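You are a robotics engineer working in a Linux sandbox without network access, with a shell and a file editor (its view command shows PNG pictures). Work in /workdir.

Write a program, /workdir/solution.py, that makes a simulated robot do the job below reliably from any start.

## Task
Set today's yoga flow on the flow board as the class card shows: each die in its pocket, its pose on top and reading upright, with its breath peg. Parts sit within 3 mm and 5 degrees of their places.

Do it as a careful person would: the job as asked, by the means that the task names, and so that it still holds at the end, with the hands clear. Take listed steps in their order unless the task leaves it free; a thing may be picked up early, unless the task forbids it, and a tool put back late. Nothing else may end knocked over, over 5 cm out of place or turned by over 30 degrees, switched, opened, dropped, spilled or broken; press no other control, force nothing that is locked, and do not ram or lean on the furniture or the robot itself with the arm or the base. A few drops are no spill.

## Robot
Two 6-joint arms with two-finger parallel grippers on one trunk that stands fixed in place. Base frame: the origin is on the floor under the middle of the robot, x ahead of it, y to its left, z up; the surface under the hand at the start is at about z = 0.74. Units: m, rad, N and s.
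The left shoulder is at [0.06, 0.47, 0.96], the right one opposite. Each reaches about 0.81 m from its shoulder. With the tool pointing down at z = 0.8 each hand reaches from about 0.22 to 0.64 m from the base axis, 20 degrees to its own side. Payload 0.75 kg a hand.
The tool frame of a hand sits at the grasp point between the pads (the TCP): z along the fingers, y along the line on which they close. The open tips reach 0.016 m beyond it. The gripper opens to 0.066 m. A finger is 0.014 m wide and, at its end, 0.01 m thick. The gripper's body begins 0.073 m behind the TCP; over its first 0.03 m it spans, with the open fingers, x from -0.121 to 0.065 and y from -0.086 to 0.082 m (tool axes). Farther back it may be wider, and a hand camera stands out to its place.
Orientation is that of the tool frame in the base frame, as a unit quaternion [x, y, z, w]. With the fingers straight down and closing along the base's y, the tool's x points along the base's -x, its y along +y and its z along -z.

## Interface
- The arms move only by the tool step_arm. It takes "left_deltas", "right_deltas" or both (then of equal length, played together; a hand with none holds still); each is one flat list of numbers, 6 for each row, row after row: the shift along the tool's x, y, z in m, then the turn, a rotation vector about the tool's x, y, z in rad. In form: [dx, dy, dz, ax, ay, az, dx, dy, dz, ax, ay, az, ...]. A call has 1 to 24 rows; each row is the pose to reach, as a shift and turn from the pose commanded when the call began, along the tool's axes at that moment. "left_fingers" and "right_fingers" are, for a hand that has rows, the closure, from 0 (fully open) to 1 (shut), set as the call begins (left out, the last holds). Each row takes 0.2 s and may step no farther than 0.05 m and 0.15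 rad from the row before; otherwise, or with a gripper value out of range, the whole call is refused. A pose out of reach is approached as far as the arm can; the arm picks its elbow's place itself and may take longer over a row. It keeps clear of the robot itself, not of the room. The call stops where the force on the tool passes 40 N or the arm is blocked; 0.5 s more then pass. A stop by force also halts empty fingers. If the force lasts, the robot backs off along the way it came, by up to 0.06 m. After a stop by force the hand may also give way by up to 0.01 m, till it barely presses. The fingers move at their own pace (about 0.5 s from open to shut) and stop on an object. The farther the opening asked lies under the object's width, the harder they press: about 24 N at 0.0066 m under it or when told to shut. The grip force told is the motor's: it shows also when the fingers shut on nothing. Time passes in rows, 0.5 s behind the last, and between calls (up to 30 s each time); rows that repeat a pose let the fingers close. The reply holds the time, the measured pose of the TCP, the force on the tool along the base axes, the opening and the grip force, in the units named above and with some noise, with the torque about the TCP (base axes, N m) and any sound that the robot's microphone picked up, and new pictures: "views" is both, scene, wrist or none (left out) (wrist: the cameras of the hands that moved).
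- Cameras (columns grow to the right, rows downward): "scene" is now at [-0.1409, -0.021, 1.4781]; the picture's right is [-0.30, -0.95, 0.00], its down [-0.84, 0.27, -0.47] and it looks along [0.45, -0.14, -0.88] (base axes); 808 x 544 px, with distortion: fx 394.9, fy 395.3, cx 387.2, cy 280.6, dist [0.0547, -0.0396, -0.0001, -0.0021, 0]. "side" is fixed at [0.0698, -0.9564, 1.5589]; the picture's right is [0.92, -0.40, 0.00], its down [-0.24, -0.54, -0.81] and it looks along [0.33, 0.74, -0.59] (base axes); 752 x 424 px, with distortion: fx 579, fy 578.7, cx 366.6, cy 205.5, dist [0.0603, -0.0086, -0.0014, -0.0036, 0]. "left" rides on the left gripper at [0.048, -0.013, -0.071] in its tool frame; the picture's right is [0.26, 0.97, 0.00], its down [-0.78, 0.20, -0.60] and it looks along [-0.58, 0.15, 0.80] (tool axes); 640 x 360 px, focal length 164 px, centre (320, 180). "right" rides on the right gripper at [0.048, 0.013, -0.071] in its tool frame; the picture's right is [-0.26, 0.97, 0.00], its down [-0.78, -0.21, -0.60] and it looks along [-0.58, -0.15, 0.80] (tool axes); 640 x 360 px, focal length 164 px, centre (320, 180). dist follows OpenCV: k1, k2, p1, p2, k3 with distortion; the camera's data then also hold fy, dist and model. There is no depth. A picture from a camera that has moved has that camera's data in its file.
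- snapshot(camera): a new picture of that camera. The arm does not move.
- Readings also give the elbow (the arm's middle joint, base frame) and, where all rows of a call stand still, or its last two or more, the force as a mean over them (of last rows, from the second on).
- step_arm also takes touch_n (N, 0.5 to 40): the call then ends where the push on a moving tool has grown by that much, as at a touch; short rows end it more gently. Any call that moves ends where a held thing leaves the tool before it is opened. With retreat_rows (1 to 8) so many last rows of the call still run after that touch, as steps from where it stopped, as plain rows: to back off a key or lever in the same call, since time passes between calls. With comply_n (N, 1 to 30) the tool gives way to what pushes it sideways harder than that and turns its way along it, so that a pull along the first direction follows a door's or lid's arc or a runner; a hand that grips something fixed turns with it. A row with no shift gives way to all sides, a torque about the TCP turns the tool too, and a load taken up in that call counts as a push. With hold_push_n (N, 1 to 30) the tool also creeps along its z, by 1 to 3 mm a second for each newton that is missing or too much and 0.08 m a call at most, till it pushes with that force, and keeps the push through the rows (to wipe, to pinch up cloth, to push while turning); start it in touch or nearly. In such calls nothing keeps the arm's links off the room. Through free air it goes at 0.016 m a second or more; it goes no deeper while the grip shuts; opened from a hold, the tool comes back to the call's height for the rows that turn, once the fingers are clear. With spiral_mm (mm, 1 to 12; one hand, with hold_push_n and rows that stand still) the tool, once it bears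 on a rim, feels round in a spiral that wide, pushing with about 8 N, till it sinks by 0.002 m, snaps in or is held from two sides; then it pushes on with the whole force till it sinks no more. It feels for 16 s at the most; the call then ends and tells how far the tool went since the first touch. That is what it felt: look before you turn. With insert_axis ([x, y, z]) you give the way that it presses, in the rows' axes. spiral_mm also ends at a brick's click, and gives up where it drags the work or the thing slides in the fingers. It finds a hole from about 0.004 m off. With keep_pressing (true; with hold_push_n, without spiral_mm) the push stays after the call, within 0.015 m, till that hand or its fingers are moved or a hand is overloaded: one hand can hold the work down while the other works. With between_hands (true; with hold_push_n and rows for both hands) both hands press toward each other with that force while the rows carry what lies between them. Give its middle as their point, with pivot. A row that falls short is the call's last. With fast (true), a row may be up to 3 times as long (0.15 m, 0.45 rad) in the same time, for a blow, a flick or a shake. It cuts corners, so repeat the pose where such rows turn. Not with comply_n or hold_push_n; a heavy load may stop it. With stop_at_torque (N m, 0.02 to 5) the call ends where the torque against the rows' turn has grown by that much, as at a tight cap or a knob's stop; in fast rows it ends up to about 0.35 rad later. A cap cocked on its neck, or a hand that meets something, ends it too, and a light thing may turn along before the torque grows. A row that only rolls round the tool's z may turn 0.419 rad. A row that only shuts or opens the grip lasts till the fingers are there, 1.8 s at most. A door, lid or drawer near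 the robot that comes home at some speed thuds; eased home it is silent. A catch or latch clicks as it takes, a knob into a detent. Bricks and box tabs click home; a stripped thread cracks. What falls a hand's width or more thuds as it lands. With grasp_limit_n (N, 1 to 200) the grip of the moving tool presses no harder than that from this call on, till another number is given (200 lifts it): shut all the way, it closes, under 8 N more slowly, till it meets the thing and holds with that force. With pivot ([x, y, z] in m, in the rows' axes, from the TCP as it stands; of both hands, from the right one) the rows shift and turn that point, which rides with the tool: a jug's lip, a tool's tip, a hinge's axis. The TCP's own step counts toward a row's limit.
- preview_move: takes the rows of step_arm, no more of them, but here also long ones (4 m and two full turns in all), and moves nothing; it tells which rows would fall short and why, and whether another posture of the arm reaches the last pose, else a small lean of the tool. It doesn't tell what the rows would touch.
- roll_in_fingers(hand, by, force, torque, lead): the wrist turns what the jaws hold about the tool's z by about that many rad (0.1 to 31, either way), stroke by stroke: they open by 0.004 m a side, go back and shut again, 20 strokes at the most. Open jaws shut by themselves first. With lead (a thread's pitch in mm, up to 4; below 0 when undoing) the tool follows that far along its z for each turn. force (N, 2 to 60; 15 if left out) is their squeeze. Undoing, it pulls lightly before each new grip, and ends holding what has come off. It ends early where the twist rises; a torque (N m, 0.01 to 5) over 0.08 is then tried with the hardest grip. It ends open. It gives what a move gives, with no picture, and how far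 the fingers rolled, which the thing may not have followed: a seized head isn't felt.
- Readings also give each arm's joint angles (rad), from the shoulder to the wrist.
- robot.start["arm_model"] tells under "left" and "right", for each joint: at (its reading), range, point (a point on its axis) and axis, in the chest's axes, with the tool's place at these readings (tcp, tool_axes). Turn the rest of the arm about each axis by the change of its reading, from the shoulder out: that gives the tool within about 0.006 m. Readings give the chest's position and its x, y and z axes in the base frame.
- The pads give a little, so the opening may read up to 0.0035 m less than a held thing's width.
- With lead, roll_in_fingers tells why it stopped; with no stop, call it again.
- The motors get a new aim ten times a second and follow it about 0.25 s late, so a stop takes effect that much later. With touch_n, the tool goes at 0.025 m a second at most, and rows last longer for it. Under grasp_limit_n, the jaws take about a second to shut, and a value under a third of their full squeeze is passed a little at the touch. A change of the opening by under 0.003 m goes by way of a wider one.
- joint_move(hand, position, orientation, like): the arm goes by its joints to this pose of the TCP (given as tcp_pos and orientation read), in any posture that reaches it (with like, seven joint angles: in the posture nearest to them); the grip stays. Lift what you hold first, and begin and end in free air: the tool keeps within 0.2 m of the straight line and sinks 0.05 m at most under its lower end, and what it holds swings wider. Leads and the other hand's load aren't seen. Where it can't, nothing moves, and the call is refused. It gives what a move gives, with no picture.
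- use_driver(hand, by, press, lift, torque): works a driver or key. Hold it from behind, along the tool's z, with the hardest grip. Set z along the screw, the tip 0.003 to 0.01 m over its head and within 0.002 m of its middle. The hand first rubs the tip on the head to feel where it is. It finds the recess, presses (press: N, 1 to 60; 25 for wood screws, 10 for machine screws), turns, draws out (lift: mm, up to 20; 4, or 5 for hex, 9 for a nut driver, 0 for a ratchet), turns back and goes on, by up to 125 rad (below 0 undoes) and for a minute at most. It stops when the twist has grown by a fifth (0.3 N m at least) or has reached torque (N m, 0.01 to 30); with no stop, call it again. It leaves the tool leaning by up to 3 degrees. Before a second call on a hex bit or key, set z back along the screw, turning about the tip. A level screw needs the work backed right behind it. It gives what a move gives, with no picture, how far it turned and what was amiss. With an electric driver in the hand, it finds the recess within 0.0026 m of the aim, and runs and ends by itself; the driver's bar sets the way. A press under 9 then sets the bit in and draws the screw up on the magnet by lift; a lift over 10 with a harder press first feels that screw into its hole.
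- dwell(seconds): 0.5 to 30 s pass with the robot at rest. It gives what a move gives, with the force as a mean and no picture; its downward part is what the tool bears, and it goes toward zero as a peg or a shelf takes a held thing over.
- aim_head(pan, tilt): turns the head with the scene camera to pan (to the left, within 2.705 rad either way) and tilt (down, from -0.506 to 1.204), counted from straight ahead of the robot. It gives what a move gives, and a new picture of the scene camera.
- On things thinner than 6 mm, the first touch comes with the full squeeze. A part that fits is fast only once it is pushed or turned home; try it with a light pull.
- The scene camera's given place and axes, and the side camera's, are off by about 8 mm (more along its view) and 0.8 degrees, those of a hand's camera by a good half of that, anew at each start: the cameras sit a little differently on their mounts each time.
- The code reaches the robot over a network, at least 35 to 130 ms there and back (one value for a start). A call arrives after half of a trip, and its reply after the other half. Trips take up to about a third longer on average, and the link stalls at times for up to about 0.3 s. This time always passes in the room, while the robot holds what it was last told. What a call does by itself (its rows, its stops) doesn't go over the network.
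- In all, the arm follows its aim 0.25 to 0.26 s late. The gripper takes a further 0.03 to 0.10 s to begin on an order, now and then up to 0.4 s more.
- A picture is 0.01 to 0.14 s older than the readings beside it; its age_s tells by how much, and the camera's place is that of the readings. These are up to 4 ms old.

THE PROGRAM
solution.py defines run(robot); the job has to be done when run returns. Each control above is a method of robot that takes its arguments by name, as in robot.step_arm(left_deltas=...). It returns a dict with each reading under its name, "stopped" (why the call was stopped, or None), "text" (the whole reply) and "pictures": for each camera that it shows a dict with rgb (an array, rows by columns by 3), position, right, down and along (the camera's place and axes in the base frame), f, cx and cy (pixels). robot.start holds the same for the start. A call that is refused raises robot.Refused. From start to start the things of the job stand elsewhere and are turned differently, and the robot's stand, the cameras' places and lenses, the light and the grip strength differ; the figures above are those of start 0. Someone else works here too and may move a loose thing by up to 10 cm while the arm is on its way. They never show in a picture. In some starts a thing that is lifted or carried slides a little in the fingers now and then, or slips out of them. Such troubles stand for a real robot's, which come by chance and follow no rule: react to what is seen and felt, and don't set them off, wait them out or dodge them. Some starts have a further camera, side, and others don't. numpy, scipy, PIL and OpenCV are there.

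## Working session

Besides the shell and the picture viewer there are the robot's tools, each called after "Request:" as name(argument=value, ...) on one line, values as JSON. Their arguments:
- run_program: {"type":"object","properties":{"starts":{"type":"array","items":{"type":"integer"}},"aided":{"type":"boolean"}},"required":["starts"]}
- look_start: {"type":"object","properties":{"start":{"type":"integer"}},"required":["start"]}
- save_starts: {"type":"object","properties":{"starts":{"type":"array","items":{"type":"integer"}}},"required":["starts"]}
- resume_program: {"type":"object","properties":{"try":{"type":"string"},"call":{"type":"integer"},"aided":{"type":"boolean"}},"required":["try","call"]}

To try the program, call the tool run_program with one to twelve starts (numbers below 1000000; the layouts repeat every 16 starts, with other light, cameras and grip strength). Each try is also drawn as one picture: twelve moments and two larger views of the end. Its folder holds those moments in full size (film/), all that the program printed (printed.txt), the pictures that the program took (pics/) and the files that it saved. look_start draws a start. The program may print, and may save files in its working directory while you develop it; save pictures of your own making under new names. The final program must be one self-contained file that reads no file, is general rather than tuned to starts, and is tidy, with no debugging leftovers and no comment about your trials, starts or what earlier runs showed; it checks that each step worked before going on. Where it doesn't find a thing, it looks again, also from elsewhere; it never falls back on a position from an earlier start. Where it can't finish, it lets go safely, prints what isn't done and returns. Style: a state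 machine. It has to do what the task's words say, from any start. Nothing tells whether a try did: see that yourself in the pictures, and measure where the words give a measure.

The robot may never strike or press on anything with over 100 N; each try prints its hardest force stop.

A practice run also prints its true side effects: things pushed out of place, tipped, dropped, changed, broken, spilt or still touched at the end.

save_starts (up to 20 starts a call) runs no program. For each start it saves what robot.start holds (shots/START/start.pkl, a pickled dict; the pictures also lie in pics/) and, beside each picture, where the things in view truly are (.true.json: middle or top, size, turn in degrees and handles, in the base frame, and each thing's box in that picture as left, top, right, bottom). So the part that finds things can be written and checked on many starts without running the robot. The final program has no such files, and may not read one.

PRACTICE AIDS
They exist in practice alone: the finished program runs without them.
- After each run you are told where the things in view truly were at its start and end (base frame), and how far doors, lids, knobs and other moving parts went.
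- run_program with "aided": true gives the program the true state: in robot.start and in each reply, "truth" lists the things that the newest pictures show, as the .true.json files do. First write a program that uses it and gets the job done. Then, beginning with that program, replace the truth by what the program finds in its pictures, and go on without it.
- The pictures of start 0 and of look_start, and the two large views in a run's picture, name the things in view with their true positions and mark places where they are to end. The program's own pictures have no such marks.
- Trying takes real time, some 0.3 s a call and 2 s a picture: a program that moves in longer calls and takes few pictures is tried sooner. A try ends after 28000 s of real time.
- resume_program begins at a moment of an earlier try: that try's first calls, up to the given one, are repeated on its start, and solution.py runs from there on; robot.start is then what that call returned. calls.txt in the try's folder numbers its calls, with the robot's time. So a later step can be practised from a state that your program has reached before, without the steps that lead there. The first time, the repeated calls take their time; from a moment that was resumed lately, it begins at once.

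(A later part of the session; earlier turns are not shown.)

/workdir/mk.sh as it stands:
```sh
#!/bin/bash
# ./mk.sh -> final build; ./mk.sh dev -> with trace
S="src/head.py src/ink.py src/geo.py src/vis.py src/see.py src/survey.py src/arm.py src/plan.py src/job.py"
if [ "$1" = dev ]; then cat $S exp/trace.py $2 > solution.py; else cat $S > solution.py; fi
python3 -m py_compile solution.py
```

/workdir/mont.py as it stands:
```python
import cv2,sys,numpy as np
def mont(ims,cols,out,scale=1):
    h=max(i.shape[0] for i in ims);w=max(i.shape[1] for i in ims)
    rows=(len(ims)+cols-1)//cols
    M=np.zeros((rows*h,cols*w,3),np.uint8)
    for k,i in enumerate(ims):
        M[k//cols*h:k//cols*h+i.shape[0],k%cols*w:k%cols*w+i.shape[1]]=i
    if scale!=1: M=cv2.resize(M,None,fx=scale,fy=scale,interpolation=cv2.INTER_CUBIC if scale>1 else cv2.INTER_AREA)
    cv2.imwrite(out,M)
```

```bash
cd /workdir && cat src/head.py src/arm.py; cat exp/trace.py exp/drop.py; cat stats.py; ls runs | tail -30
```

```text
import base64
import contextlib
import enum
import functools
import itertools
import zlib

import cv2
import numpy as np
from scipy.optimize import linear_sum_assignment
from scipy.spatial.transform import Rotation

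UP = np.array([0.0, 0.0, 1.0])
TABLE = 0.74
GREY = 100.0
SLOTS = 6
BOARD_HALF = np.array([0.215, 0.065, 0.013])
BOARD_ROUND = 0.002
BOARD_TOP = TABLE + 0.026
PITCH, POCKET_V, POCKET_HALF, HOLE_V, HOLE_RADIUS = 0.068, 0.016, 0.0205, -0.040, 0.0048
COLOURS = {"wood": (33, 12, 0.17, 0.3), "red": (357, 11, 0.4, 0.6), "orange": (24, 9, -0.02, 0.07), "yellow": (50, 9, 0.55, 0.7),
           "green": (108, 28, 0.3, 0.45), "teal": (183, 17, 0.35, 0.55), "blue": (222, 14, 0.3, 0.48), "purple": (274, 22, 0.28, 0.42)}
TIP = np.array([0.004, 0, 0.0164])
FINGER_OUTLINE = [((9.3, 0, 16.4), (-1.1, 0, 16.4), 4, 0.25, 0.75), ((-1.1, 0, 16.4), (-22.3, 6, -40), 14, 0.08, 0.9),
                  ((15.7, 18.4, -20), (9.3, 0, 16.4), 12, 0.1, 0.92)]
FINGER_PIECES = [
    [(9.3, 0, 16.4), (-1.1, 0, 16.4), (-22.3, 6, -40), (18.8, 5.7, -36), (15.7, 18.4, -20), (-14, 18.4, -20), (19, 24, -34), (-22, 26, -42)],
    [(x, y, z) for x, z in ((18.8, -36), (24, -44), (25.5, -49), (24, -54), (19, -57.5), (-19, -57.5), (-25, -52), (-25, -45)) for y in (6.5, 27)],
    [(x, y, z) for x in (-19, 19) for y in (7.7, 27) for z in (-57, -72)]]
FULL_OPENING = 0.066
SAG = np.array([[0, 0, 0], [15.7, 10.8, 2.6], [0, 9.5, 2.9], [0, 0, 8], [0, 0, 6], [0, 0, 0]]) * 1e-3
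PLAY, PLAY_BY_LOAD = np.array([4.4, 3.0, 5.5, 2.0, 1.0, 3.5]) * 1e-3, np.array([0, 0.5, 0, 0, 0, 0])
OFFSET_SPREAD = np.array([0.02, 0.02, 0.02, 0.04, 0.04, 0.04] + [0.025, 0.016, 0.01] + [0.004] * 3 + [0.02] * 3)
SCATTER = np.array([0.0006] * 3 + [0.003] * 3)
DIE_HALF, DIE_ROUND, POCKET_DEPTH = 0.02, 0.002, 0.012
HEAD_RADIUS, HEAD_HALF, HEAD_ROUND = 0.009, 0.010, 0.0015
STEM_RADIUS, STEM_END, STEM_ROUND = 0.004, -0.021, 0.0026
DICE = {"green": ("COW", "STAFF", "TREE"), "purple": ("CAT", "STAR", "BOAT"), "red": ("DOG", "WHEEL", "CHAIR"),
        "yellow": ("PLANK", "TREE", "STAR"), "teal": ("COBRA", "BOAT", "WHEEL"), "black": ("CHILD", "CHAIR", "STAFF")}
BREATHS = ("blue", "orange")
WORK_AREA = np.array([[0.17, -0.37], [0.74, 0.58]])
HOLDER_HALF = np.array([0.04, 0.062, 0.01])
CARD_WIDTH, CARD_LENGTH, CARD_LEAN, CARD_PITCH, CARD_DOTS, CARD_TILES, CARD_SCALE = 0.42, 0.3, 0.52, 0.0672, 0.1165, 0.174, 1.5
HAND_BOXES = [((-0.036, -0.086, -0.115), (0.036, 0.086, -0.073)), ((-0.125, -0.024, -0.14), (-0.036, 0.024, -0.088)),
              ((-0.035, -0.035, -0.23), (0.035, 0.035, -0.115))]
CAMERA_BLOCK = np.array([(x, y, -0.14) for x in (-0.125, -0.095, -0.065) for y in (-0.024, 0, 0.024)])
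ROBOT_PLATE = np.array([(x, y, 0.835) for x in (-0.1, 0.175) for y in (-0.75, 0.75)])
GRIP = np.array([0.004, 0, 0.0124])
HOVER, NEAR = 0.05, 0.22
RISK_BY_MARGIN = {0.012: 0.0, 0.008: 0.2, 0.005: 0.7, 0.002: 2.5, 0.0: 6.0}
REGRASP_COST, NO_WAY = 1.0, 50.0
HEAD_AIMS = [(0.1, 0.9), (-0.2, 0.8), (0.4, 1.0)]
PARK = {"left": (0.27, 0.55, 1.06), "right": (0.27, -0.55, 1.06)}
CALIBRATION = [(0.05, 0.14, 0.0, 15), (0.15, 0.1, 0.7, 35), (-0.05, 0.1, -0.6, -10), (0.1, 0.12, -0.9, 30), (0.0, 0.09, 0.8, 0),
               (0.2, 0.11, 0.0, -5), (0.12, 0.15, 0.3, 40), (-0.1, 0.13, 0.0, 30)]
HOPS, TRIES, MAX_SETBACKS = 7, 8, 40


# ---------------------------------------------------------------- one arm

def motor_lead(hand, q):
    """How far each motor's aim must lead its joint: the sag under the arm's weight, and the play from friction."""
    s = SIDE[hand]
    A = rz(s * q[0])
    F = A @ ry(q[1] + q[2])
    G = F @ rz(s * q[3])
    R = G @ ry(q[4])
    axes = np.array([s * UP, A[:, 1], A[:, 1], s * F[:, 2], G[:, 1], s * R[:, 2]])
    levers = axes @ np.cross([(A @ ry(q[1] + BEND))[:, 2], F[:, 2], R[:, 2]], UP).T
    sag = (levers * SAG).sum(1)
    return sag, PLAY + PLAY_BY_LOAD * np.abs(sag)


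def between(A, B, t):
    return pose(A[:3, :3] @ rot(t * rotvec(A[:3, :3].T @ B[:3, :3])), (1 - t) * A[:3, 3] + t * B[:3, 3])


def gap(A, B):
    """Distance and angle between two poses."""
    return np.linalg.norm(A[:3, 3] - B[:3, 3]), np.linalg.norm(rotvec(A[:3, :3].T @ B[:3, :3]))


def close(A, B, distance, angle):
    return bool(np.less(gap(A, B), (distance, angle)).all())


def moved(T, shift):
    return pose(p=shift) @ T


class Setback(Exception):
    """A step did not work out as planned."""


class Arm:
    """An arm's readings and command, with a learnt model of where its tool and camera truly are."""

    def __init__(self, robot, hand):
        self.robot, self.hand = robot, hand
        self.offsets, self.doubt = np.zeros(15), np.diag(OFFSET_SPREAD ** 2)
        self.lessons = 0
        self.note(robot.start)
        view = View(robot.start["pictures"][hand], None)
        self.mount = fit_mount(view, hand, FULL_OPENING)[0]
        view.T = self.T @ self.mount
        view.block_fingers(self.mount, FULL_OPENING)
        self.gain = table_gain(view)
        self.aim = self.q + motor_lead(hand, self.q)[0]

    def note(self, reply):
        h = self.hand
        q = ik(h, pose(Rotation.from_quat(reply[h + "_orientation"]).as_matrix(), reply[h + "_tcp_pos"]))
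        self.q = np.delete(reply[h + "_joint angles"], 2) if q is None else q
        self.width, self.stopped = reply[h + "_width"], reply.get("stopped")
        self.holding = self.width > 0.006 and reply[h + "_gripper_force"] > 5
        self.reply = reply

    def placed(self, q, offsets=None):
        x = self.offsets if offsets is None else offsets
        return moved(fk(self.hand, q + x[:6]) @ twist(x[9:]), x[6:9])

    def joints(self, T):
        x = self.offsets
        q = ik(self.hand, moved(T, -x[6:9]) @ inv(twist(x[9:])))
        return None if q is None else q - x[:6]

    @property
    def T(self):
        return self.placed(self.q)

    def swing(self, T):
        """A long move through free air, by the joints."""
        q = self.joints(T)
        sag, play = motor_lead(self.hand, q)
        aim = q + sag + play * np.sign(q - self.q)
        goal = fk(self.hand, aim)
        self.note(self.robot.joint_move(hand=self.hand, position=goal[:3, 3].tolist(), like=np.insert(aim, 2, 0).tolist(),
                                        orientation=Rotation.from_matrix(goal[:3, :3]).as_quat().tolist()))
        self.aim = aim

    def send(self, aims, opening=None, **options):
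        """Plays these motor aims as rows."""
        for first in range(0, len(aims), 24):
            part, origin = aims[first:first + 24], inv(fk(self.hand, self.aim))
            order = {self.hand + "_deltas": np.concatenate([untwist(origin @ fk(self.hand, a)) for a in part]).tolist()}
            if opening is not None:
                order[self.hand + "_fingers"] = float(np.clip(1 - opening / FULL_OPENING, 0, 1))
            self.note(self.robot.step_arm(views="none", **order, **options))
            self.aim = part[-1]
            if self.stopped:
                raise Setback(f"the {self.hand} arm stopped: {self.stopped}")

    def follow(self, path, **options):
        """Moves through these joint angles, each motor leading its joint by its sag and play."""
        last, aims = self.q, []
        lead = self.aim - self.q - motor_lead(self.hand, self.q)[0]
        for q in path:
            sag, play = motor_lead(self.hand, q)
            moving = np.abs(q - last) > 0.0007
            lead = np.where(moving, play * np.sign(q - last), np.clip(lead, -play, play))
            last = np.where(moving, q, last)
            aims.append(last + sag + lead)
        self.send(aims, **options)

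    def glide(self, *goals, step=0.025, **options):
        """Moves the tool along straight lines."""
        path = []
        for start, goal in zip((self.T,) + goals, goals):
            distance, angle = gap(start, goal)
            count = int(max(distance / step, angle / (3.6 * step))) + 1
            path += [self.joints(between(start, goal, (k + 1) / count)) for k in range(count)]
        if any(q is None for q in path):
            raise Setback("a place is out of reach")
        self.follow(path, **options)

    def fingers(self, opening, rows=4, **options):
        self.send([self.aim] * rows, opening, **options)

    def look(self):
        picture = self.robot.snapshot(camera=self.hand)["pictures"][self.hand]
        view = View(picture, self.T @ self.mount, self.gain)
        view.block_fingers(self.mount, self.width)
        return view

    def camera_spread(self, pivot):
        """Slopes of a seen pose by the offsets, and the covariance that is to be expected of it."""
        centre = pose(p=pivot)
        here = self.T @ self.mount @ centre
        J = np.array([untwist(inv(self.placed(self.q, self.offsets + 1e-5 * e) @ self.mount @ centre) @ here)
                      for e in np.eye(15)]).T / 1e-5
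        return J, J @ self.doubt @ J.T + np.diag(SCATTER ** 2)

    def learn(self, thing, fit, pivot):
        """Kalman update of the offsets from a picture of a thing whose pose is known."""
        centre = pose(p=pivot)
        before = self.offsets
        for _ in range(2):
            miss = untwist(inv(centre) @ fit.T @ inv(thing) @ self.T @ self.mount @ centre)
            J, spread = self.camera_spread(pivot)
            gain = self.doubt @ J.T @ np.linalg.inv(spread + 4 * np.linalg.inv(fit.information))
            self.offsets = before + gain @ (miss + J @ (self.offsets - before))
        self.lessons += 1
        self.doubt = self.doubt - gain @ J @ self.doubt + np.diag((0.01 * OFFSET_SPREAD) ** 2)


# ======== development trace
import pickle, time, traceback
np.set_printoptions(precision=1,suppress=True,linewidth=200,sign=' ')
LOG=[]; NOTE=[]
def say(*a): NOTE.append(' '.join(str(x) for x in a))
class Spy:
    def __init__(s,r): s.r=r; s.start=r.start; s.Refused=r.Refused; s.t=0; s.n=0; s.things=[]; s.log('start',{},r.start)
    def log(s,n,k,r):
        s.t=r.get('t',s.t); s.things=r.get('truth') or s.things; r=dict(r)
        r['pictures']={c:{x:y for x,y in p.items() if x!='rgb'} for c,p in (r.get('pictures') or {}).items()}; LOG.append((s.n,n,k,r))
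    def __getattr__(s,n):
        def f(**k):
            try: r=getattr(s.r,n)(**k)
            except s.Refused as e: LOG.append((s.n,n,k,str(e))); raise
            s.n+=1; s.log(n,k,r)
            if r.get('stopped'): say('    STOP',s.n,r['stopped'])
            m=[l for l in r.get('text','').split('\n') if 'sound' in l or 'heard' in l]
            if m: say('    SOUND',s.n,m)
            return r
        return f
def mm(v): return np.array2string(np.asarray(v)*1e3)
def dg(R): return np.array2string(np.degrees(rotvec(R[:3,:3])))
def desc(a,G):
    z=G[:3,2]; y=G[:3,1]; yaw=heading(np.cross(y,UP)); tilt=np.degrees(np.arctan2(z@rz(yaw)[:,0],-z[2]))
    return '%s(%d,%d)@%s'%(a.hand[0].upper(),np.degrees(yaw),round(tilt),(G[:3,3]*1e3).round().astype(int))
def wrapped(name,after):
    f=getattr(Job,name)
    def g(self,*a,**k):
        before=None if self.part is None else self.part.W.copy()
        try: r=f(self,*a,**k)
        except (Setback,self.robot.Refused) as e: say('  !!',name,'#%d'%self.robot.n,e); raise
        after(self,r,before,*a); return r
    setattr(Job,name,g)
def st(name,extra=lambda j:''):
    wrapped(name,lambda j,r,b:say('%s #%d t=%.0f ->%s %s'%(name,j.robot.n,j.robot.t,r.name,extra(j))))
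st('read'); st('inspect'); st('unblock',lambda j:'=========== %s %s at %s'%(j.place.name,j.part.colour,mm(j.part.W[:3,3]))); st('calibrate'); st('recover'); st('finish'); st('search'); st('set_down'); st('insert'); st('check',lambda j:j.place.filled)
st('survey',lambda j:'%s board %s %.1f spots %d'%(' '.join(p.colour[:3]+('_' if p.kind is PEG and abs(p.W[2,2])<.5 else '') for p in j.loose),mm(j.board[:2,3]),np.degrees(heading(j.board[:3,0])),len(j.spots)))
st('choose',lambda j:'' if j.part is None else '=========== %s %s at %s'%(j.place.name,j.part.colour,mm(j.part.W[:3,3])))
st('approach',lambda j:desc(j.arm,j.G)+' hold %d'%j.hold)
st('grasp',lambda j:'w %.1f'%(j.arm.width*1e3)); st('carry',lambda j:desc(j.arm,j.G))
wrapped('locate',lambda j,r,b:say('    locate #%d'%j.robot.n,mm(j.part.W[:3,3]-b[:3,3]),dg(j.part.W@inv(b)) if j.part.kind is DIE else j.part.W[:3,2]*10))
def _held(j,r,b,*a):
    H=j.arm.mount@ST[-1] if ST else j.H; e=''
    if getattr(j,'_H',None) is not None and j._n==j.place.tries and j._p is j.part:
        D=j._H; e='d %s %s'%(mm(H[:3,3]-D[:3,3]),dg(H@inv(D)) if j.part.kind is DIE else np.degrees(np.cross(D[:3,2],H[:3,2])))
    j._H,j._n,j._p=H,j.place.tries,j.part; j._last='H %s %s %s'%(mm(H[:3,3]),e,SC[-1])
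    if sys._getframe(2).f_code.co_name!='seen_miss': say('    held #%d'%j.robot.n,j._last)
wrapped('sight_held',_held)
def _board(j,r,b,*a):
    B=r; f=FB[-1]; S=j.place.seat(B,j.part.W); foot=(0,0,-j.part.kind.foot); off=j.part.W[:3,:3]@(j.part.W[:3,:3].T@S[:3,:3]@foot if j.part.kind is DIE and 0 else np.array(foot))+j.part.W[:3,3]-apply(S,np.array(foot))
    say('    board #%d %.2f/%d'%(j.robot.n,f.support,f.count),'loc',mm((B@j.place.P-j.board@j.place.P)[:3,3]),'off',mm(off),dg(j.part.W@inv(S)),'F',j.arm.reply[j.arm.hand+'_force'],j._last if sys._getframe(2).f_code.co_name=='seen_miss' else SC[-1])
wrapped('sight_board',_board)
import sys
FB=[]; _fb=Job.fit_board
def _f2(j,*a): FB.append(_fb(j,*a)); return FB[-1]
Job.fit_board=_f2
_glide=Arm.glide
def _g(a,*goals,**k):
    _glide(a,*goals,**k)
    if sys._getframe(1).f_code.co_name in ('insert','grasp','set_down'): say('      glide #%d'%a.robot.n,'lag',mm(a.T[:3,3]-goals[-1][:3,3]),'z %.1f'%(a.T[2,3]*1e3))
Arm.glide=_g
SC=['']; ST=[]
for _k in (DIE,PEG):
    def _s(*a,_f=_k.sight):
        s,T=_f(*a); SC.append('s%.2f'%s); ST.append(T) 
        if s<=.4: say('    poor sight %.2f'%s)
        return s,T
    _k.sight=_s
_lp=Job.look_at_part
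def _lp2(j):
    s=_lp(j); CASES.append(dict(n=j.robot.n,why=sys._getframe(1).f_code.co_name,hand=j.arm.hand,T=j.arm.T,mount=j.arm.mount,gain=j.arm.gain,width=j.arm.width,H=j.H,kind=j.part.kind.name,colour=j.part.colour,W=j.part.W,board=j.board,place=j.place.name,filled=[p.filled for p in j.places],loose=[(p.kind.name,p.colour,p.W) for p in j.loose],holder=j.holder))
    if s>.05: say('    hidden %.2f'%s)
    return s
Job.look_at_part=_lp2; CASES=[]
_learn=Arm.learn
def _l(a,B,f,pv):
    e=untwist(inv(a.T)@B@inv(f.T)@inv(a.mount)); say('    cal',a.hand,mm(e[:3]),np.degrees(e[3:]),'%.2f/%d'%(f.support,f.count)); _learn(a,B,f,pv)
Arm.learn=_l
STATES={}
def keep(j,*a):
    STATES[j.robot.n]=pickle.dumps(dict(arms=[{k:v for k,v in vars(a).items() if k not in('robot','reply')} for a in j.arms],
        loose=[(p.kind.name,p.colour,p.W,p.distance) for p in j.loose],places=[(p.kind.name,p.colour,p.P,p.name,p.filled,p.tries) for p in j.places],
        part=j.loose.index(j.part) if j.part in j.loose else None,place=j.places.index(j.place) if j.place else None,arm=j.arms.index(j.arm) if j.arm else None,
        rest={k:getattr(j,k) for k in 'lens gain board card holder woodwork spots G H hold shunned refuted'.split()}))
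for _n in ('survey','search','approach','grasp','carry','set_down'): wrapped(_n,keep)
def verdict(spy):
    T=spy.aim_head(pan=.1,tilt=.9)['truth']; b=[t for t in T if t['name']=='flow board'][0]; B=pose(rz(np.radians(b['yaw'])),b['centre']); bad=[]
    for s,(c,p) in enumerate(zip(DICE,'blue orange orange blue blue orange'.split())):
        for nm,X in ((c+' pose die',pocket_point(s)+.021*UP),(p+' breath peg',hole_point(s)+.0175*UP)):
            if not any(t['name']==nm and np.linalg.norm(apply(B,X)-t['centre'])<.004 and abs(apply(B,X)[2]-t['centre'][2])<.0016 and t['tilt']<4 and ('peg' in nm or abs(wrap(t['yaw']-b['yaw'],360))<4) for t in T): bad.append((s+1,nm))
    print('VERDICT',bad or 'ok')
def run(robot):
    spy=Spy(robot); t0=time.time()
    try:
        Job(spy).run()
        if robot.start.get('truth') is not None: verdict(spy)
    except Exception: say(traceback.format_exc()); print(traceback.format_exc()[-1500:])
    finally:
        print('calls',spy.n,'t',spy.t,'real %.0f cpu %.0f'%(time.time()-t0,time.process_time()))
        if 'replay' in vars(robot): print('\n'.join(NOTE[-robot.replay:]))
        else: pickle.dump(LOG,open('log.pkl','wb')); pickle.dump(CASES,open('cases.pkl','wb')); pickle.dump(STATES,open('states.pkl','wb')); open('trace.txt','w').write('\n'.join(NOTE)+'\n')

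# ---- practice only: let parts fall at random moments
import os
DROPS=[0]; _send=Arm.send; JOB=[]
_init=Job.__init__
def _i2(j,r):
    _init(j,r); JOB.append(j); j.rng=np.random.default_rng(int(abs(r.start['left_tcp_pos'][0])*1e6)+int(time.time())//600)
Job.__init__=_i2
def _send2(a,aims,opening=None,**k):
    j=JOB[0] if JOB else None
    f=sys._getframe(1); names=[]
    while f: names.append(f.f_code.co_name); f=f.f_back
    if j and j.H is not None and opening is None and DROPS[0]<MAXDROPS and 'recover' not in names and 'let_go' not in names:
        p=PDROP['insert'] if 'insert' in names else PDROP['carry'] if 'carry' in names else PDROP['other']
        if j.rng.random()<p:
            DROPS[0]+=1; n=len(aims); cut=int(n*(j.rng.random() if 'carry' not in names else j.rng.random()**.4))
            if cut: _send(a,aims[:cut])
            say('    DROP',j.robot.n,j.part,'at',mm((a.T@j.H)[:3,3]))
            _send(a,(list(aims[cut:])+[aims[-1]]*2)[:2] if 'carry' in names else [a.aim]*2,a.width+.007)
            _send(a,[a.aim]*3,0.0)
            raise Setback('dropped on purpose')
    _send(a,aims,opening,**k)
Arm.send=_send2
MAXDROPS=7; PDROP=dict(insert=.07,carry=.22,other=.04)
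import sys,re,glob
for run in sorted(sum((glob.glob('runs/'+a) for a in sys.argv[1:]),[])):
    out=[]; cur=None
    for l in open(run+'/trace.txt'):
        if '=====' in l and 'APPROACH' in l: w=l.split('= ')[1].split(); cur=[w[0][0]+w[1]+w[2][:3]]; out.append(cur); hops=0
        elif cur is None: continue
        elif l.startswith('approach') and 'GRASP' in l: cur.append(re.search(r'[LR]\(.*?\)',l)[0]+('D' if int(l.split()[-1])>=24 else ''))
        elif l.startswith('carry'): cur[-1]+='>'+re.search(r'\(.*?\)',l)[0]; hops=-1
        elif l.startswith('    board') and ' H [' in l: hops+=1
        elif l.startswith('insert'): cur.append('h%d'%hops)
        elif l.startswith('  !!') and l.split()[1] in 'approach grasp carry set_down insert check recover survey'.split(): cur.append('!!'+' '.join(l.split()[1:])[:60])
        elif l.startswith('check') and 'False' in l: cur.append('!!unseated')
    print(run); print('\n'.join('   '+' '.join(c) for c in out))
017_start66
017_start67
017_start68
017_start69
017_start70
017_start71
017_start72
017_start73
017_start74
017_start75
018_start81
018_start82
018_start83
018_start84
018_start85
018_start86
018_start92
018_start94
019_start100
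019_start103
019_start104
019_start105
019_start106
019_start107
019_start109
019_start111
019_start116
019_start117
019_start118
019_start96
```

```bash
cd /workdir && ./mk.sh dev exp/drop.py && wc solution.py
```

```text
  2206  13723 112891 solution.py
```

Request:
run_program(starts=[128,129,130,132,133,134,137,142], aided=true)

```text
start 128: the program ran to its end; ended at 1255 s after 584 calls; force stops 0; side effects: none; picture: runs/020_start128/film.png
truly, at the start (base frame, m): flow board middle [0.526, 0.035, 0.753], turned -88.0 degrees; green pose die middle [0.322, -0.107, 0.76], turned -56.0 degrees; purple pose die middle [0.3, -0.007, 0.76], turned 141.0 degrees; red pose die middle [0.372, 0.05, 0.76], turned -172.0 degrees; yellow pose die middle [0.315, 0.203, 0.76], turned 59.0 degrees; teal pose die middle [0.396, 0.185, 0.76], turned -21.0 degrees; black pose die middle [0.406, -0.091, 0.76], turned -14.0 degrees; blue breath peg middle [0.282, 0.084, 0.755], turned 177.0 degrees; orange breath peg middle [0.496, -0.279, 0.755], turned 26.0 degrees; orange breath peg middle [0.425, 0.133, 0.755], turned -14.0 degrees; blue breath peg middle [0.592, -0.233, 0.755], turned 12.0 degrees; blue breath peg middle [0.42, -0.028, 0.755], turned -143.0 degrees; orange breath peg middle [0.298, -0.295, 0.755], turned 177.0 degrees; peg holder middle [0.345, -0.2, 0.75], turned -90.0 degrees; white petal middle [0.38, 0.439, 0.784], turned -90.0 degrees; white petal middle [0.465, 0.467, 0.784], turned -90.0 degrees
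truly, at the end (base frame, m): flow board middle [0.525, 0.035, 0.753], turned -88.0 degrees; green pose die middle [0.535, 0.206, 0.774], turned -88.0 degrees; purple pose die middle [0.537, 0.138, 0.774], turned -88.0 degrees; red pose die middle [0.54, 0.07, 0.774], turned -87.0 degrees; yellow pose die middle [0.542, 0.002, 0.774], turned -88.0 degrees; teal pose die middle [0.545, -0.066, 0.774], turned -88.0 degrees; black pose die middle [0.547, -0.134, 0.774], turned -88.0 degrees; blue breath peg middle [0.479, 0.203, 0.77], turned 162.0 degrees; orange breath peg middle [0.491, -0.136, 0.77], turned 164.0 degrees; orange breath peg middle [0.481, 0.136, 0.77], turned 11.0 degrees; blue breath peg middle [0.489, -0.068, 0.77], turned 123.0 degrees; blue breath peg middle [0.486, 0.0, 0.77], turned -161.0 degrees; orange breath peg middle [0.484, 0.068, 0.77], turned 60.0 degrees; white petal middle [0.38, 0.551, 0.784], turned -90.0 degrees; white petal middle [0.38, 0.495, 0.784], turned -90.0 degrees; white petal middle [0.38, 0.607, 0.784], turned -90.0 degrees
CARRY: dropped on purpose
APPROACH: the blue peg is not where it was
INSERT: dropped on purpose
GRASP: the left arm stopped: stopped in row 2 (left hand): the held thing left the tool; the commanded pose is now the measured one
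CARRY: dropped on purpose
INSERT: dropped on purpose
INSERT: dropped on purpose
CARRY: dropped on purpose
INSERT: dropped on purpose
The flow is set.
VERDICT ok
calls 584 t 1254.9 real 1163 cpu 203

start 129: the program ran to its end; ended at 1481 s after 654 calls; force stops 0; side effects: none; picture: runs/020_start129/film.png
truly, at the start (base frame, m): flow board middle [0.585, 0.192, 0.753], turned -84.0 degrees; green pose die middle [0.389, 0.059, 0.76], turned -87.0 degrees; purple pose die middle [0.356, 0.176, 0.76], turned -154.0 degrees; red pose die middle [0.434, 0.147, 0.76], turned -158.0 degrees; yellow pose die middle [0.425, 0.366, 0.76], turned 151.0 degrees; teal pose die middle [0.402, 0.253, 0.76], turned -5.0 degrees; black pose die middle [0.447, 0.08, 0.76], turned 0.0 degrees; blue breath peg middle [0.305, 0.011, 0.755], turned -102.0 degrees; orange breath peg middle [0.384, -0.119, 0.755], turned 39.0 degrees; orange breath peg middle [0.633, -0.098, 0.755], turned 64.0 degrees; blue breath peg middle [0.544, -0.131, 0.755], turned 96.0 degrees; blue breath peg middle [0.45, 0.029, 0.755], turned -23.0 degrees; orange breath peg middle [0.336, 0.07, 0.755], turned -110.0 degrees; peg holder middle [0.395, -0.05, 0.75], turned -90.0 degrees; white petal middle [0.43, 0.589, 0.784], turned -90.0 degrees; white petal middle [0.515, 0.617, 0.784], turned -90.0 degrees
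truly, at the end (base frame, m): flow board middle [0.585, 0.192, 0.753], turned -84.0 degrees; green pose die middle [0.584, 0.362, 0.774], turned -84.0 degrees; purple pose die middle [0.591, 0.295, 0.774], turned -84.0 degrees; red pose die middle [0.598, 0.228, 0.774], turned -84.0 degrees; yellow pose die middle [0.604, 0.16, 0.774], turned -84.0 degrees; teal pose die middle [0.611, 0.092, 0.774], turned -84.0 degrees; black pose die middle [0.619, 0.025, 0.774], turned -84.0 degrees; blue breath peg middle [0.528, 0.356, 0.77], turned 66.0 degrees; orange breath peg middle [0.535, 0.289, 0.77], turned -168.0 degrees; orange breath peg middle [0.564, 0.019, 0.77], turned 80.0 degrees; blue breath peg middle [0.556, 0.086, 0.77], turned 22.0 degrees; blue breath peg middle [0.549, 0.154, 0.77], turned 21.0 degrees; orange breath peg middle [0.542, 0.221, 0.77], turned 98.0 degrees; white petal middle [0.43, 0.589, 0.784], turned -90.0 degrees; white petal middle [0.43, 0.645, 0.784], turned -90.0 degrees; white petal middle [0.43, 0.701, 0.784], turned -90.0 degrees
GRASP: the green die does not sit in the fingers as it should
INSERT: dropped on purpose
APPROACH: the orange peg is not where it was
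INSERT: dropped on purpose
CARRY: dropped on purpose
CARRY: dropped on purpose
APPROACH: the blue peg is not where it was
GRASP: the teal die does not sit in the fingers as it should
CARRY: dropped on purpose
CARRY: the orange peg does not sit in the fingers as it should
GRASP: the hand does not get down to the part
CARRY: dropped on purpose
CARRY: dropped on purpose
CHECK: the orange peg does not sit in hole 3
The flow is set.
VERDICT ok
calls 654 t 1480.9 real 1486 cpu 333

start 130: the program ran to its end; ended at 1007 s after 491 calls; force stops 0; side effects: none; picture: runs/020_start130/film.png
truly, at the start (base frame, m): flow board middle [0.578, 0.035, 0.753], turned -88.0 degrees; green pose die middle [0.364, -0.008, 0.76], turned -67.0 degrees; purple pose die middle [0.342, 0.267, 0.76], turned -160.0 degrees; red pose die middle [0.385, 0.063, 0.76], turned -155.0 degrees; yellow pose die middle [0.461, 0.266, 0.76], turned -68.0 degrees; teal pose die middle [0.321, 0.185, 0.76], turned -18.0 degrees; black pose die middle [0.436, -0.028, 0.76], turned 0.0 degrees; blue breath peg middle [0.523, -0.22, 0.755], turned -67.0 degrees; orange breath peg middle [0.46, -0.217, 0.755], turned 128.0 degrees; orange breath peg middle [0.312, 0.13, 0.755], turned -125.0 degrees; blue breath peg middle [0.42, -0.081, 0.755], turned -9.0 degrees; blue breath peg middle [0.469, 0.13, 0.755], turned -69.0 degrees; orange breath peg middle [0.349, -0.225, 0.755], turned 7.0 degrees; peg holder middle [0.395, -0.15, 0.75], turned -90.0 degrees
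truly, at the end (base frame, m): flow board middle [0.577, 0.035, 0.753], turned -87.0 degrees; green pose die middle [0.586, 0.205, 0.774], turned -87.0 degrees; purple pose die middle [0.589, 0.138, 0.774], turned -87.0 degrees; red pose die middle [0.592, 0.069, 0.774], turned -87.0 degrees; yellow pose die middle [0.594, 0.002, 0.774], turned -87.0 degrees; teal pose die middle [0.598, -0.067, 0.774], turned -87.0 degrees; black pose die middle [0.601, -0.134, 0.774], turned -88.0 degrees; blue breath peg middle [0.542, -0.069, 0.77], turned -23.0 degrees; orange breath peg middle [0.536, 0.067, 0.77], turned 21.0 degrees; orange breath peg middle [0.533, 0.135, 0.77], turned -12.0 degrees; blue breath peg middle [0.539, -0.001, 0.77], turned -12.0 degrees; blue breath peg middle [0.53, 0.203, 0.77], turned 32.0 degrees; orange breath peg middle [0.545, -0.137, 0.77], turned 137.0 degrees; white petal middle [0.43, 0.545, 0.784], turned -90.0 degrees; white petal middle [0.43, 0.601, 0.784], turned -90.0 degrees; white petal middle [0.43, 0.489, 0.784], turned -90.0 degrees
CARRY: dropped on purpose
CARRY: dropped on purpose
CARRY: dropped on purpose
CARRY: dropped on purpose
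INSERT: dropped on purpose
CARRY: dropped on purpose
CARRY: dropped on purpose
The flow is set.
VERDICT ok
calls 491 t 1007.3 real 997 cpu 165

start 132: the program ran to its end; ended at 1116 s after 523 calls; force stops 0; side effects: none; picture: runs/020_start132/film.png
truly, at the start (base frame, m): flow board middle [0.614, 0.211, 0.753], turned 93.0 degrees; green pose die middle [0.378, 0.05, 0.76], turned -58.0 degrees; purple pose die middle [0.361, 0.361, 0.76], turned -171.0 degrees; red pose die middle [0.434, 0.194, 0.76], turned 169.0 degrees; yellow pose die middle [0.45, 0.281, 0.76], turned 47.0 degrees; teal pose die middle [0.465, 0.358, 0.76], turned 9.0 degrees; black pose die middle [0.489, 0.037, 0.76], turned 0.0 degrees; blue breath peg middle [0.499, -0.087, 0.755], turned -171.0 degrees; orange breath peg middle [0.332, -0.121, 0.755], turned -180.0 degrees; orange breath peg middle [0.311, 0.004, 0.755], turned 76.0 degrees; blue breath peg middle [0.496, -0.131, 0.755], turned -50.0 degrees; blue breath peg middle [0.562, -0.077, 0.755], turned -72.0 degrees; orange breath peg middle [0.494, 0.205, 0.755], turned -7.0 degrees; peg holder middle [0.395, -0.05, 0.75], turned -90.0 degrees
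truly, at the end (base frame, m): flow board middle [0.613, 0.211, 0.753], turned 93.0 degrees; green pose die middle [0.605, 0.041, 0.774], turned 93.0 degrees; purple pose die middle [0.602, 0.109, 0.774], turned 93.0 degrees; red pose die middle [0.599, 0.177, 0.774], turned 93.0 degrees; yellow pose die middle [0.595, 0.244, 0.774], turned 93.0 degrees; teal pose die middle [0.592, 0.312, 0.774], turned 93.0 degrees; black pose die middle [0.589, 0.38, 0.774], turned 93.0 degrees; blue breath peg middle [0.652, 0.247, 0.77], turned -102.0 degrees; orange breath peg middle [0.655, 0.179, 0.77], turned -149.0 degrees; orange breath peg middle [0.658, 0.111, 0.77], turned 157.0 degrees; blue breath peg middle [0.662, 0.043, 0.77], turned -43.0 degrees; blue breath peg middle [0.648, 0.315, 0.77], turned -72.0 degrees; orange breath peg middle [0.645, 0.383, 0.77], turned 141.0 degrees; white petal middle [0.43, 0.589, 0.784], turned -90.0 degrees; white petal middle [0.43, 0.645, 0.784], turned -90.0 degrees; white petal middle [0.43, 0.701, 0.784], turned -90.0 degrees
CARRY: the left arm stopped: stopped in row 1 (left hand): the held thing left the tool; the commanded pose is now the measured one
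INSERT: dropped on purpose
CARRY: dropped on purpose
INSERT: dropped on purpose
APPROACH: no way to grip the blue peg
CARRY: dropped on purpose
The flow is set.
VERDICT ok
calls 523 t 1115.5 real 1151 cpu 245

start 133: the program ran to its end; ended at 2152 s after 817 calls; force stops 0; side effects: none; picture: runs/020_start133/film.png
truly, at the start (base frame, m): flow board middle [0.538, -0.067, 0.753], turned 98.0 degrees; green pose die middle [0.326, -0.091, 0.76], turned -85.0 degrees; purple pose die middle [0.472, 0.225, 0.76], turned -72.0 degrees; red pose die middle [0.377, 0.091, 0.76], turned 166.0 degrees; yellow pose die middle [0.397, 0.183, 0.76], turned 67.0 degrees; teal pose die middle [0.284, 0.156, 0.76], turned 14.0 degrees; black pose die middle [0.37, -0.028, 0.76], turned 0.0 degrees; blue breath peg middle [0.295, 0.087, 0.755], turned 11.0 degrees; orange breath peg middle [0.34, -0.295, 0.755], turned 1.0 degrees; orange breath peg middle [0.41, -0.107, 0.755], turned -45.0 degrees; blue breath peg middle [0.264, -0.088, 0.755], turned 17.0 degrees; blue breath peg middle [0.302, -0.279, 0.755], turned 41.0 degrees; orange breath peg middle [0.301, -0.042, 0.755], turned -174.0 degrees; peg holder middle [0.345, -0.2, 0.75], turned -90.0 degrees; white petal middle [0.38, 0.439, 0.784], turned -90.0 degrees; white petal middle [0.465, 0.467, 0.784], turned -90.0 degrees
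truly, at the end (base frame, m): flow board middle [0.539, -0.067, 0.753], turned 98.0 degrees; green pose die middle [0.547, -0.238, 0.774], turned 98.0 degrees; purple pose die middle [0.537, -0.17, 0.774], turned 98.0 degrees; red pose die middle [0.528, -0.103, 0.774], turned 98.0 degrees; yellow pose die middle [0.518, -0.036, 0.774], turned 98.0 degrees; teal pose die middle [0.509, 0.032, 0.774], turned 98.0 degrees; black pose die middle [0.5, 0.1, 0.774], turned 98.0 degrees; blue breath peg middle [0.275, -0.068, 0.749], turned -31.0 degrees; orange breath peg middle [0.593, -0.162, 0.77], turned 133.0 degrees; orange breath peg middle [0.643, -0.048, 0.749], turned -82.0 degrees; blue breath peg middle [0.565, 0.04, 0.77], turned 82.0 degrees; blue breath peg middle [0.603, -0.229, 0.77], turned -41.0 degrees; orange breath peg middle [0.554, 0.107, 0.77], turned -143.0 degrees; white petal middle [0.38, 0.551, 0.784], turned -90.0 degrees; white petal middle [0.38, 0.495, 0.784], turned -90.0 degrees; white petal middle [0.38, 0.607, 0.784], turned -90.0 degrees
CARRY: dropped on purpose
GRASP: the fingers missed the blue peg
CARRY: dropped on purpose
APPROACH: the blue peg does not keep its place
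CARRY: dropped on purpose
GRASP: the black die is not in the fingers
CARRY: dropped on purpose
APPROACH: the blue peg is not where it was
INSERT: dropped on purpose
GRASP: the fingers missed the blue peg
APPROACH: the blue peg is not where it was
CARRY: dropped on purpose
GRASP: the right arm stopped: stopped in row 5 (right hand): the held thing left the tool; the commanded pose is now the measured one
GRASP: the fingers missed the blue peg
CARRY: dropped on purpose
CARRY: the red die is not in the fingers
GRASP: the right arm stopped: stopped in row 3 (right hand): the held thing left the tool; the commanded pose is now the measured one
GRASP: the right arm stopped: stopped in row 3 (right hand): the held thing left the tool; the commanded pose is now the measured one
GRASP: the green die is not in the fingers
INSERT: the green die does not go into pocket 1
GRASP: the right arm stopped: stopped in row 3 (right hand): the held thing left the tool; the commanded pose is now the measured one
GRASP: the right arm stopped: stopped in row 3 (right hand): the held thing left the tool; the commanded pose is now the measured one
There is no way to bring the orange peg to hole 3.
Not done: hole 3, hole 4
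VERDICT [(3, 'orange breath peg'), (4, 'blue breath peg')]
calls 817 t 2152.2 real 2089 cpu 611

start 134: the program ran to its end; ended at 1109 s after 515 calls; force stops 0; side effects: none; picture: runs/020_start134/film.png
truly, at the start (base frame, m): flow board middle [0.529, 0.206, 0.753], turned -86.0 degrees; green pose die middle [0.34, 0.009, 0.76], turned -89.0 degrees; purple pose die middle [0.365, 0.369, 0.76], turned 170.0 degrees; red pose die middle [0.402, 0.112, 0.76], turned -167.0 degrees; yellow pose die middle [0.279, 0.304, 0.76], turned -161.0 degrees; teal pose die middle [0.287, 0.184, 0.76], turned -7.0 degrees; black pose die middle [0.4, 0.049, 0.76], turned 7.0 degrees; blue breath peg middle [0.342, 0.06, 0.755], turned 151.0 degrees; orange breath peg middle [0.302, 0.125, 0.755], turned 41.0 degrees; orange breath peg middle [0.394, -0.159, 0.749], turned -35.0 degrees; blue breath peg middle [0.372, 0.168, 0.755], turned -177.0 degrees; blue breath peg middle [0.289, 0.032, 0.755], turned -168.0 degrees; orange breath peg middle [0.445, -0.045, 0.755], turned -116.0 degrees; peg holder middle [0.459, -0.134, 0.75], turned -124.0 degrees; white petal middle [0.38, 0.539, 0.784], turned -90.0 degrees; white petal middle [0.465, 0.567, 0.784], turned -90.0 degrees
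truly, at the end (base frame, m): flow board middle [0.529, 0.206, 0.753], turned -86.0 degrees; green pose die middle [0.535, 0.377, 0.774], turned -86.0 degrees; purple pose die middle [0.539, 0.309, 0.774], turned -87.0 degrees; red pose die middle [0.543, 0.241, 0.774], turned -86.0 degrees; yellow pose die middle [0.547, 0.173, 0.774], turned -86.0 degrees; teal pose die middle [0.552, 0.105, 0.774], turned -86.0 degrees; black pose die middle [0.556, 0.038, 0.774], turned -86.0 degrees; blue breath peg middle [0.478, 0.373, 0.77], turned -37.0 degrees; orange breath peg middle [0.483, 0.305, 0.77], turned -100.0 degrees; orange breath peg middle [0.5, 0.034, 0.77], turned -134.0 degrees; blue breath peg middle [0.491, 0.17, 0.77], turned -17.0 degrees; blue breath peg middle [0.496, 0.102, 0.77], turned -134.0 degrees; orange breath peg middle [0.487, 0.238, 0.77], turned -122.0 degrees; white petal middle [0.38, 0.539, 0.784], turned -90.0 degrees; white petal middle [0.38, 0.595, 0.784], turned -90.0 degrees; white petal middle [0.38, 0.651, 0.784], turned -90.0 degrees
INSERT: dropped on purpose
CARRY: dropped on purpose
CARRY: dropped on purpose
GRASP: dropped on purpose
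CARRY: dropped on purpose
CARRY: dropped on purpose
SET_DOWN: dropped on purpose
The flow is set.
VERDICT ok
calls 515 t 1109.0 real 1021 cpu 165

start 137: the program ran to its end; ended at 1194 s after 556 calls; force stops 0; side effects: none; picture: runs/020_start137/film.png
truly, at the start (base frame, m): flow board middle [0.575, 0.169, 0.753], turned -96.0 degrees; green pose die middle [0.34, 0.07, 0.76], turned -84.0 degrees; purple pose die middle [0.322, 0.429, 0.76], turned -71.0 degrees; red pose die middle [0.421, 0.17, 0.76], turned -157.0 degrees; yellow pose die middle [0.328, 0.166, 0.76], turned -47.0 degrees; teal pose die middle [0.339, 0.298, 0.76], turned 22.0 degrees; black pose die middle [0.417, 0.064, 0.76], turned -20.0 degrees; blue breath peg middle [0.298, -0.092, 0.755], turned 97.0 degrees; orange breath peg middle [0.354, 0.02, 0.755], turned 134.0 degrees; orange breath peg middle [0.482, -0.128, 0.755], turned -139.0 degrees; blue breath peg middle [0.384, -0.148, 0.755], turned -159.0 degrees; blue breath peg middle [0.367, -0.125, 0.749], turned 0.0 degrees; orange breath peg middle [0.297, 0.017, 0.755], turned -29.0 degrees; peg holder middle [0.395, -0.05, 0.75], turned -90.0 degrees; white petal middle [0.43, 0.589, 0.784], turned -90.0 degrees; class card middle [0.788, 0.27, 0.873], turned -89.0 degrees
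truly, at the end (base frame, m): flow board middle [0.575, 0.17, 0.753], turned -96.0 degrees; green pose die middle [0.608, 0.337, 0.774], turned -95.0 degrees; purple pose die middle [0.601, 0.27, 0.774], turned -96.0 degrees; red pose die middle [0.594, 0.202, 0.774], turned -96.0 degrees; yellow pose die middle [0.587, 0.135, 0.774], turned -96.0 degrees; teal pose die middle [0.58, 0.066, 0.774], turned -96.0 degrees; black pose die middle [0.574, -0.001, 0.774], turned -95.0 degrees; blue breath peg middle [0.552, 0.343, 0.77], turned -164.0 degrees; orange breath peg middle [0.539, 0.208, 0.77], turned 170.0 degrees; orange breath peg middle [0.518, 0.005, 0.77], turned 177.0 degrees; blue breath peg middle [0.524, 0.072, 0.77], turned 120.0 degrees; blue breath peg middle [0.531, 0.139, 0.77], turned -166.0 degrees; orange breath peg middle [0.545, 0.275, 0.77], turned 146.0 degrees; white petal middle [0.43, 0.589, 0.784], turned -90.0 degrees; white petal middle [0.43, 0.645, 0.784], turned -90.0 degrees; white petal middle [0.43, 0.701, 0.784], turned -90.0 degrees
CARRY: dropped on purpose
APPROACH: the purple die is not where it was
INSERT: dropped on purpose
INSERT: dropped on purpose
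GRASP: dropped on purpose
INSERT: dropped on purpose
INSERT: dropped on purpose
GRASP: dropped on purpose
CHECK: the orange peg does not sit in hole 3
The flow is set.
VERDICT ok
calls 556 t 1194.0 real 1228 cpu 262

start 142: the program ran to its end; ended at 1154 s after 549 calls; force stops 0; side effects: none; picture: runs/020_start142/film.png
truly, at the start (base frame, m): flow board middle [0.515, 0.01, 0.753], turned -90.0 degrees; green pose die middle [0.321, -0.076, 0.76], turned -109.0 degrees; purple pose die middle [0.285, 0.013, 0.76], turned -97.0 degrees; red pose die middle [0.348, 0.04, 0.76], turned -161.0 degrees; yellow pose die middle [0.367, 0.174, 0.76], turned -87.0 degrees; teal pose die middle [0.296, 0.149, 0.76], turned -1.0 degrees; black pose die middle [0.397, -0.084, 0.76], turned -26.0 degrees; blue breath peg middle [0.504, -0.263, 0.755], turned 134.0 degrees; orange breath peg middle [0.315, -0.15, 0.755], turned 47.0 degrees; orange breath peg middle [0.414, 0.059, 0.755], turned -97.0 degrees; blue breath peg middle [0.331, -0.278, 0.755], turned -111.0 degrees; blue breath peg middle [0.263, -0.09, 0.755], turned 54.0 degrees; orange breath peg middle [0.625, 0.092, 0.755], turned 174.0 degrees; peg holder middle [0.345, -0.2, 0.75], turned -90.0 degrees; white petal middle [0.38, 0.439, 0.784], turned -90.0 degrees; white petal middle [0.465, 0.467, 0.784], turned -90.0 degrees
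truly, at the end (base frame, m): flow board middle [0.515, 0.011, 0.753], turned -90.0 degrees; green pose die middle [0.53, 0.181, 0.774], turned -90.0 degrees; purple pose die middle [0.53, 0.113, 0.774], turned -89.0 degrees; red pose die middle [0.53, 0.044, 0.774], turned -90.0 degrees; yellow pose die middle [0.531, -0.023, 0.774], turned -89.0 degrees; teal pose die middle [0.53, -0.092, 0.774], turned -90.0 degrees; black pose die middle [0.53, -0.159, 0.774], turned -90.0 degrees; blue breath peg middle [0.475, -0.092, 0.77], turned 174.0 degrees; orange breath peg middle [0.475, 0.044, 0.77], turned 0.0 degrees; orange breath peg middle [0.475, 0.113, 0.77], turned 86.0 degrees; blue breath peg middle [0.475, -0.023, 0.77], turned -11.0 degrees; blue breath peg middle [0.474, 0.181, 0.77], turned 75.0 degrees; orange breath peg middle [0.475, -0.159, 0.77], turned 148.0 degrees; white petal middle [0.38, 0.551, 0.784], turned -90.0 degrees; white petal middle [0.38, 0.495, 0.784], turned -90.0 degrees; white petal middle [0.38, 0.607, 0.784], turned -90.0 degrees
CARRY: dropped on purpose
CARRY: dropped on purpose
CARRY: dropped on purpose
CARRY: dropped on purpose
INSERT: dropped on purpose
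CARRY: dropped on purpose
CARRY: dropped on purpose
The flow is set.
VERDICT ok
calls 549 t 1154.1 real 1116 cpu 193
```

```bash
cd /workdir && python3 stats.py '020_start133' && cat dev.py | head -80
```

```text
runs/020_start133
   h4blu R(157,30) !!carry #35 dropped on purpose !!carry #35 dropped on purpose
   h1blu R(-112,0) !!grasp #46 the fingers missed the blue peg !!grasp #46 the fingers missed the blue peg
   h5blu L(72,30) !!carry #62 dropped on purpose !!carry #62 dropped on purpose
   h4blu !!approach #86 the blue peg does not keep its place !!approach #86 the blue peg does not keep its place
   h1blu R(77,40)>(-179,30) R(89,50) !!carry #119 dropped on purpose !!carry #119 dropped on purpose
   p6bla R(-3,-15)>(150,45) L(-118,15) !!grasp #147 the black die is not in the fingers !!grasp #147 the black die is not in the fingers
   h3ora R(125,30) !!carry #163 dropped on purpose !!carry #163 dropped on purpose
   h6ora L(-65,15)>(-36,15) h1
   h1blu !!approach #192 the blue peg is not where it was !!approach #192 the blue peg is not where it was
   h2ora R(23,15)>(104,16) R(-74,50)>(-95,-44) h1
   p6bla L(57,0)>(-171,1) h1
   p2pur L(18,15)>(-90,15) R(89,15)>(8,16) !!insert #280 dropped on purpose
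   p2pur R(53,0)>(8,1) h1
   h4blu R(-111,0) !!grasp #315 the fingers missed the blue peg !!grasp #315 the fingers missed the blue peg
   h4blu !!approach #323 the blue peg is not where it was !!approach #323 the blue peg is not where it was
   h5blu L(-98,30)>(-36,30) h1
   p5tea R(105,45) !!carry #378 dropped on purpose !!carry #378 dropped on purpose
   p5tea L(78,-15)>(-120,55) L(60,30)>(-80,30) h1
   h4blu R(-110,0) !!grasp #428 the right arm stopped: stopped in row 5 (right ha !!grasp #428 the right arm stopped: stopped in row 5 (right ha
   h4blu R(-110,0) !!grasp #442 the fingers missed the blue peg !!grasp #442 the fingers missed the blue peg
   h4blu R(-112,0)>(-14,15) R(-14,50) !!carry #474 dropped on purpose !!carry #474 dropped on purpose
   p3red R(76,45)>(-15,-30) R(-16,-30)>(-29,45) R(-29,45)>(-14,-30) R(164,15) !!carry #525 the red die is not in the fingers !!carry #525 the red die is not in the fingers
   p3red R(-73,-24)>(-80,-8) h1
   h1blu R(18,30)>(45,15) R(-55,-35)>(83,56) h1
   p4yel L(-22,0)>(-45,0) R(44,30)>(98,30) h1
   p1blu R(-28,0) !!grasp #635 the right arm stopped: stopped in row 3 (right ha !!grasp #635 the right arm stopped: stopped in row 3 (right ha
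   p1blu R(148,0)D !!grasp #670 the right arm stopped: stopped in row 3 (right ha !!grasp #670 the right arm stopped: stopped in row 3 (right ha
   p1gre R(3,45) !!grasp #683 the green die is not in the fingers !!grasp #683 the green die is not in the fingers
   p1gre L(0,45)>(-149,-30) R(119,15)>(98,15) !!insert #745 the green die does not go into pocket 1
   p1blu R(99,0)D !!grasp #760 the right arm stopped: stopped in row 3 (right ha !!grasp #760 the right arm stopped: stopped in row 3 (right ha
   p1blu R(-83,0) !!grasp #773 the right arm stopped: stopped in row 3 (right ha !!grasp #773 the right arm stopped: stopped in row 3 (right ha
   p1blu R(97,0)D>(59,-1)
   p1gre R(52,30)>(99,30) h1
import pickle,json,glob,sys,time
from mont import mont
import os
for _m in ['head','ink','geo','vis','see','survey','arm','plan','job']:
    if os.path.exists(f'src/{_m}.py'): exec(compile(open(f'src/{_m}.py').read(),f'src/{_m}.py','exec'))
np.set_printoptions(precision=1,suppress=True,linewidth=200,sign=' ')
def rd(r,h): return pose(Rotation.from_quat(r[h+'_orientation']).as_matrix(), r[h+'_tcp_pos'])
def canvas(view,z=2): return cv2.resize(np.clip(view.rgb[...,::-1],0,255).astype(np.uint8),None,fx=z,fy=z,interpolation=cv2.INTER_CUBIC)
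def dots(im,uv,col,z=2,r=1):
    for u in uv:
        if np.abs(u).max()<3000: cv2.circle(im,(int((u[0]+.5)*z*8-4),int((u[1]+.5)*z*8-4)),r*8,col,-1,shift=3)
def looks(runs,tags=None):
    """yield (run, tag, hand, View, state, truth) for logged wrist looks"""
    for run in runs:
        L=pickle.load(open(run+'/log.pkl','rb')); pic=None
        for tag,n,k,r in L:
            if n=='snapshot': pic=r
            if n=='state' and (tags is None or tag in tags):
                h=k['hand']; v=View(pic['pictures'][h],k['T']@k['mount'],k['gain']); v.block_fingers(k['mount'],k['width'])
                yield run,tag,h,v,k,pic.get('truth')
def surveys(runs):
    for run in runs:
        L=pickle.load(open(run+'/log.pkl','rb'))
        for tag,n,k,r in L:
            if n=='aim_head': yield run,r['pictures']['scene'],r.get('truth')
def layout(s):
    out={}
    for f in sorted(glob.glob(f'shots/{s%16}/pics/*.true.json')):
        d=json.load(open(f))
        for t in (d if isinstance(d,list) else d['things']): out[(t['name'],tuple(t['centre']))]=t
    return list(out.values())
from runlog import load,picture
def cases(pattern,test=lambda c:True):
    for run in sorted(glob.glob('runs/'+pattern)):
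        L=load(run)
        for c in pickle.load(open(run+'/cases.pkl','rb')):
            c['run']=run
            if test(c):
                v=View(picture(L,c['n']),c['T']@c['mount'],c['gain']); v.block_fingers(c['mount'],c['width']); yield c,v
FLOW=[(c,0,b) for c,b in zip(DICE,'blue orange orange blue blue orange'.split())]
def light(c,v):
    """a Job with what the case knows"""
    j=Job.__new__(Job); K={'die':DIE,'peg':PEG}; j.board,j.holder=c['board'],c['holder']
    j.loose=[Part(K[k],col,W) for k,col,W in c['loose']]; j.places=places_of(FLOW)
    for p,f in zip(j.places,c['filled']): p.filled=f
    j.part=min(j.loose,key=lambda p:gap(p.W,c['W'])[0]+(p.colour!=c['colour'])); j.part.W=c['W']; j.place=[p for p in j.places if p.name==c['place']][0]
    class A:
        mount=c['mount']; T=c['T']; hand=c['hand']; width=c['width']
        def look(s): return v
    j.arm=A(); j.H=c['H']; return j
_L={}
def truth(c,name=None):
    if c['run'] not in _L: _L[c['run']]=load(c['run'])
    T=[r.get('truth') for n,nm,k,r in _L[c['run']] if n==c['n'] and not isinstance(r,str)][0] or []
    return [t for t in T if name is None or t['name'].startswith(name)]

def job_at(run,n):
    """the Job as it stood after the last kept state up to call n"""
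    S=pickle.load(open(f'runs/{run}/states.pkl','rb')); d=pickle.loads(S[max(k for k in S if k<=n)]); K={'die':DIE,'peg':PEG}
    j=Job.__new__(Job); j.arms=[]; j.places=[]; j.order=j.urgent=None; j.searches=0
    for v in d['arms']: a=Arm.__new__(Arm); vars(a).update(v); j.arms.append(a)
    vars(j).update(d['rest']); j.loose=[Part(K[k],*r) for k,*r in d['loose']]
    for k,c,P,name,f,t in d['places']: j.places.append(Place(K[k],c,P,name)); j.places[-1].filled=f; j.places[-1].tries=t
    j.part=None if d['part'] is None else j.loose[d['part']]; j.place=None if d['place'] is None else j.places[d['place']]; j.arm=None if d['arm'] is None else j.arms[d['arm']]
    return j
```

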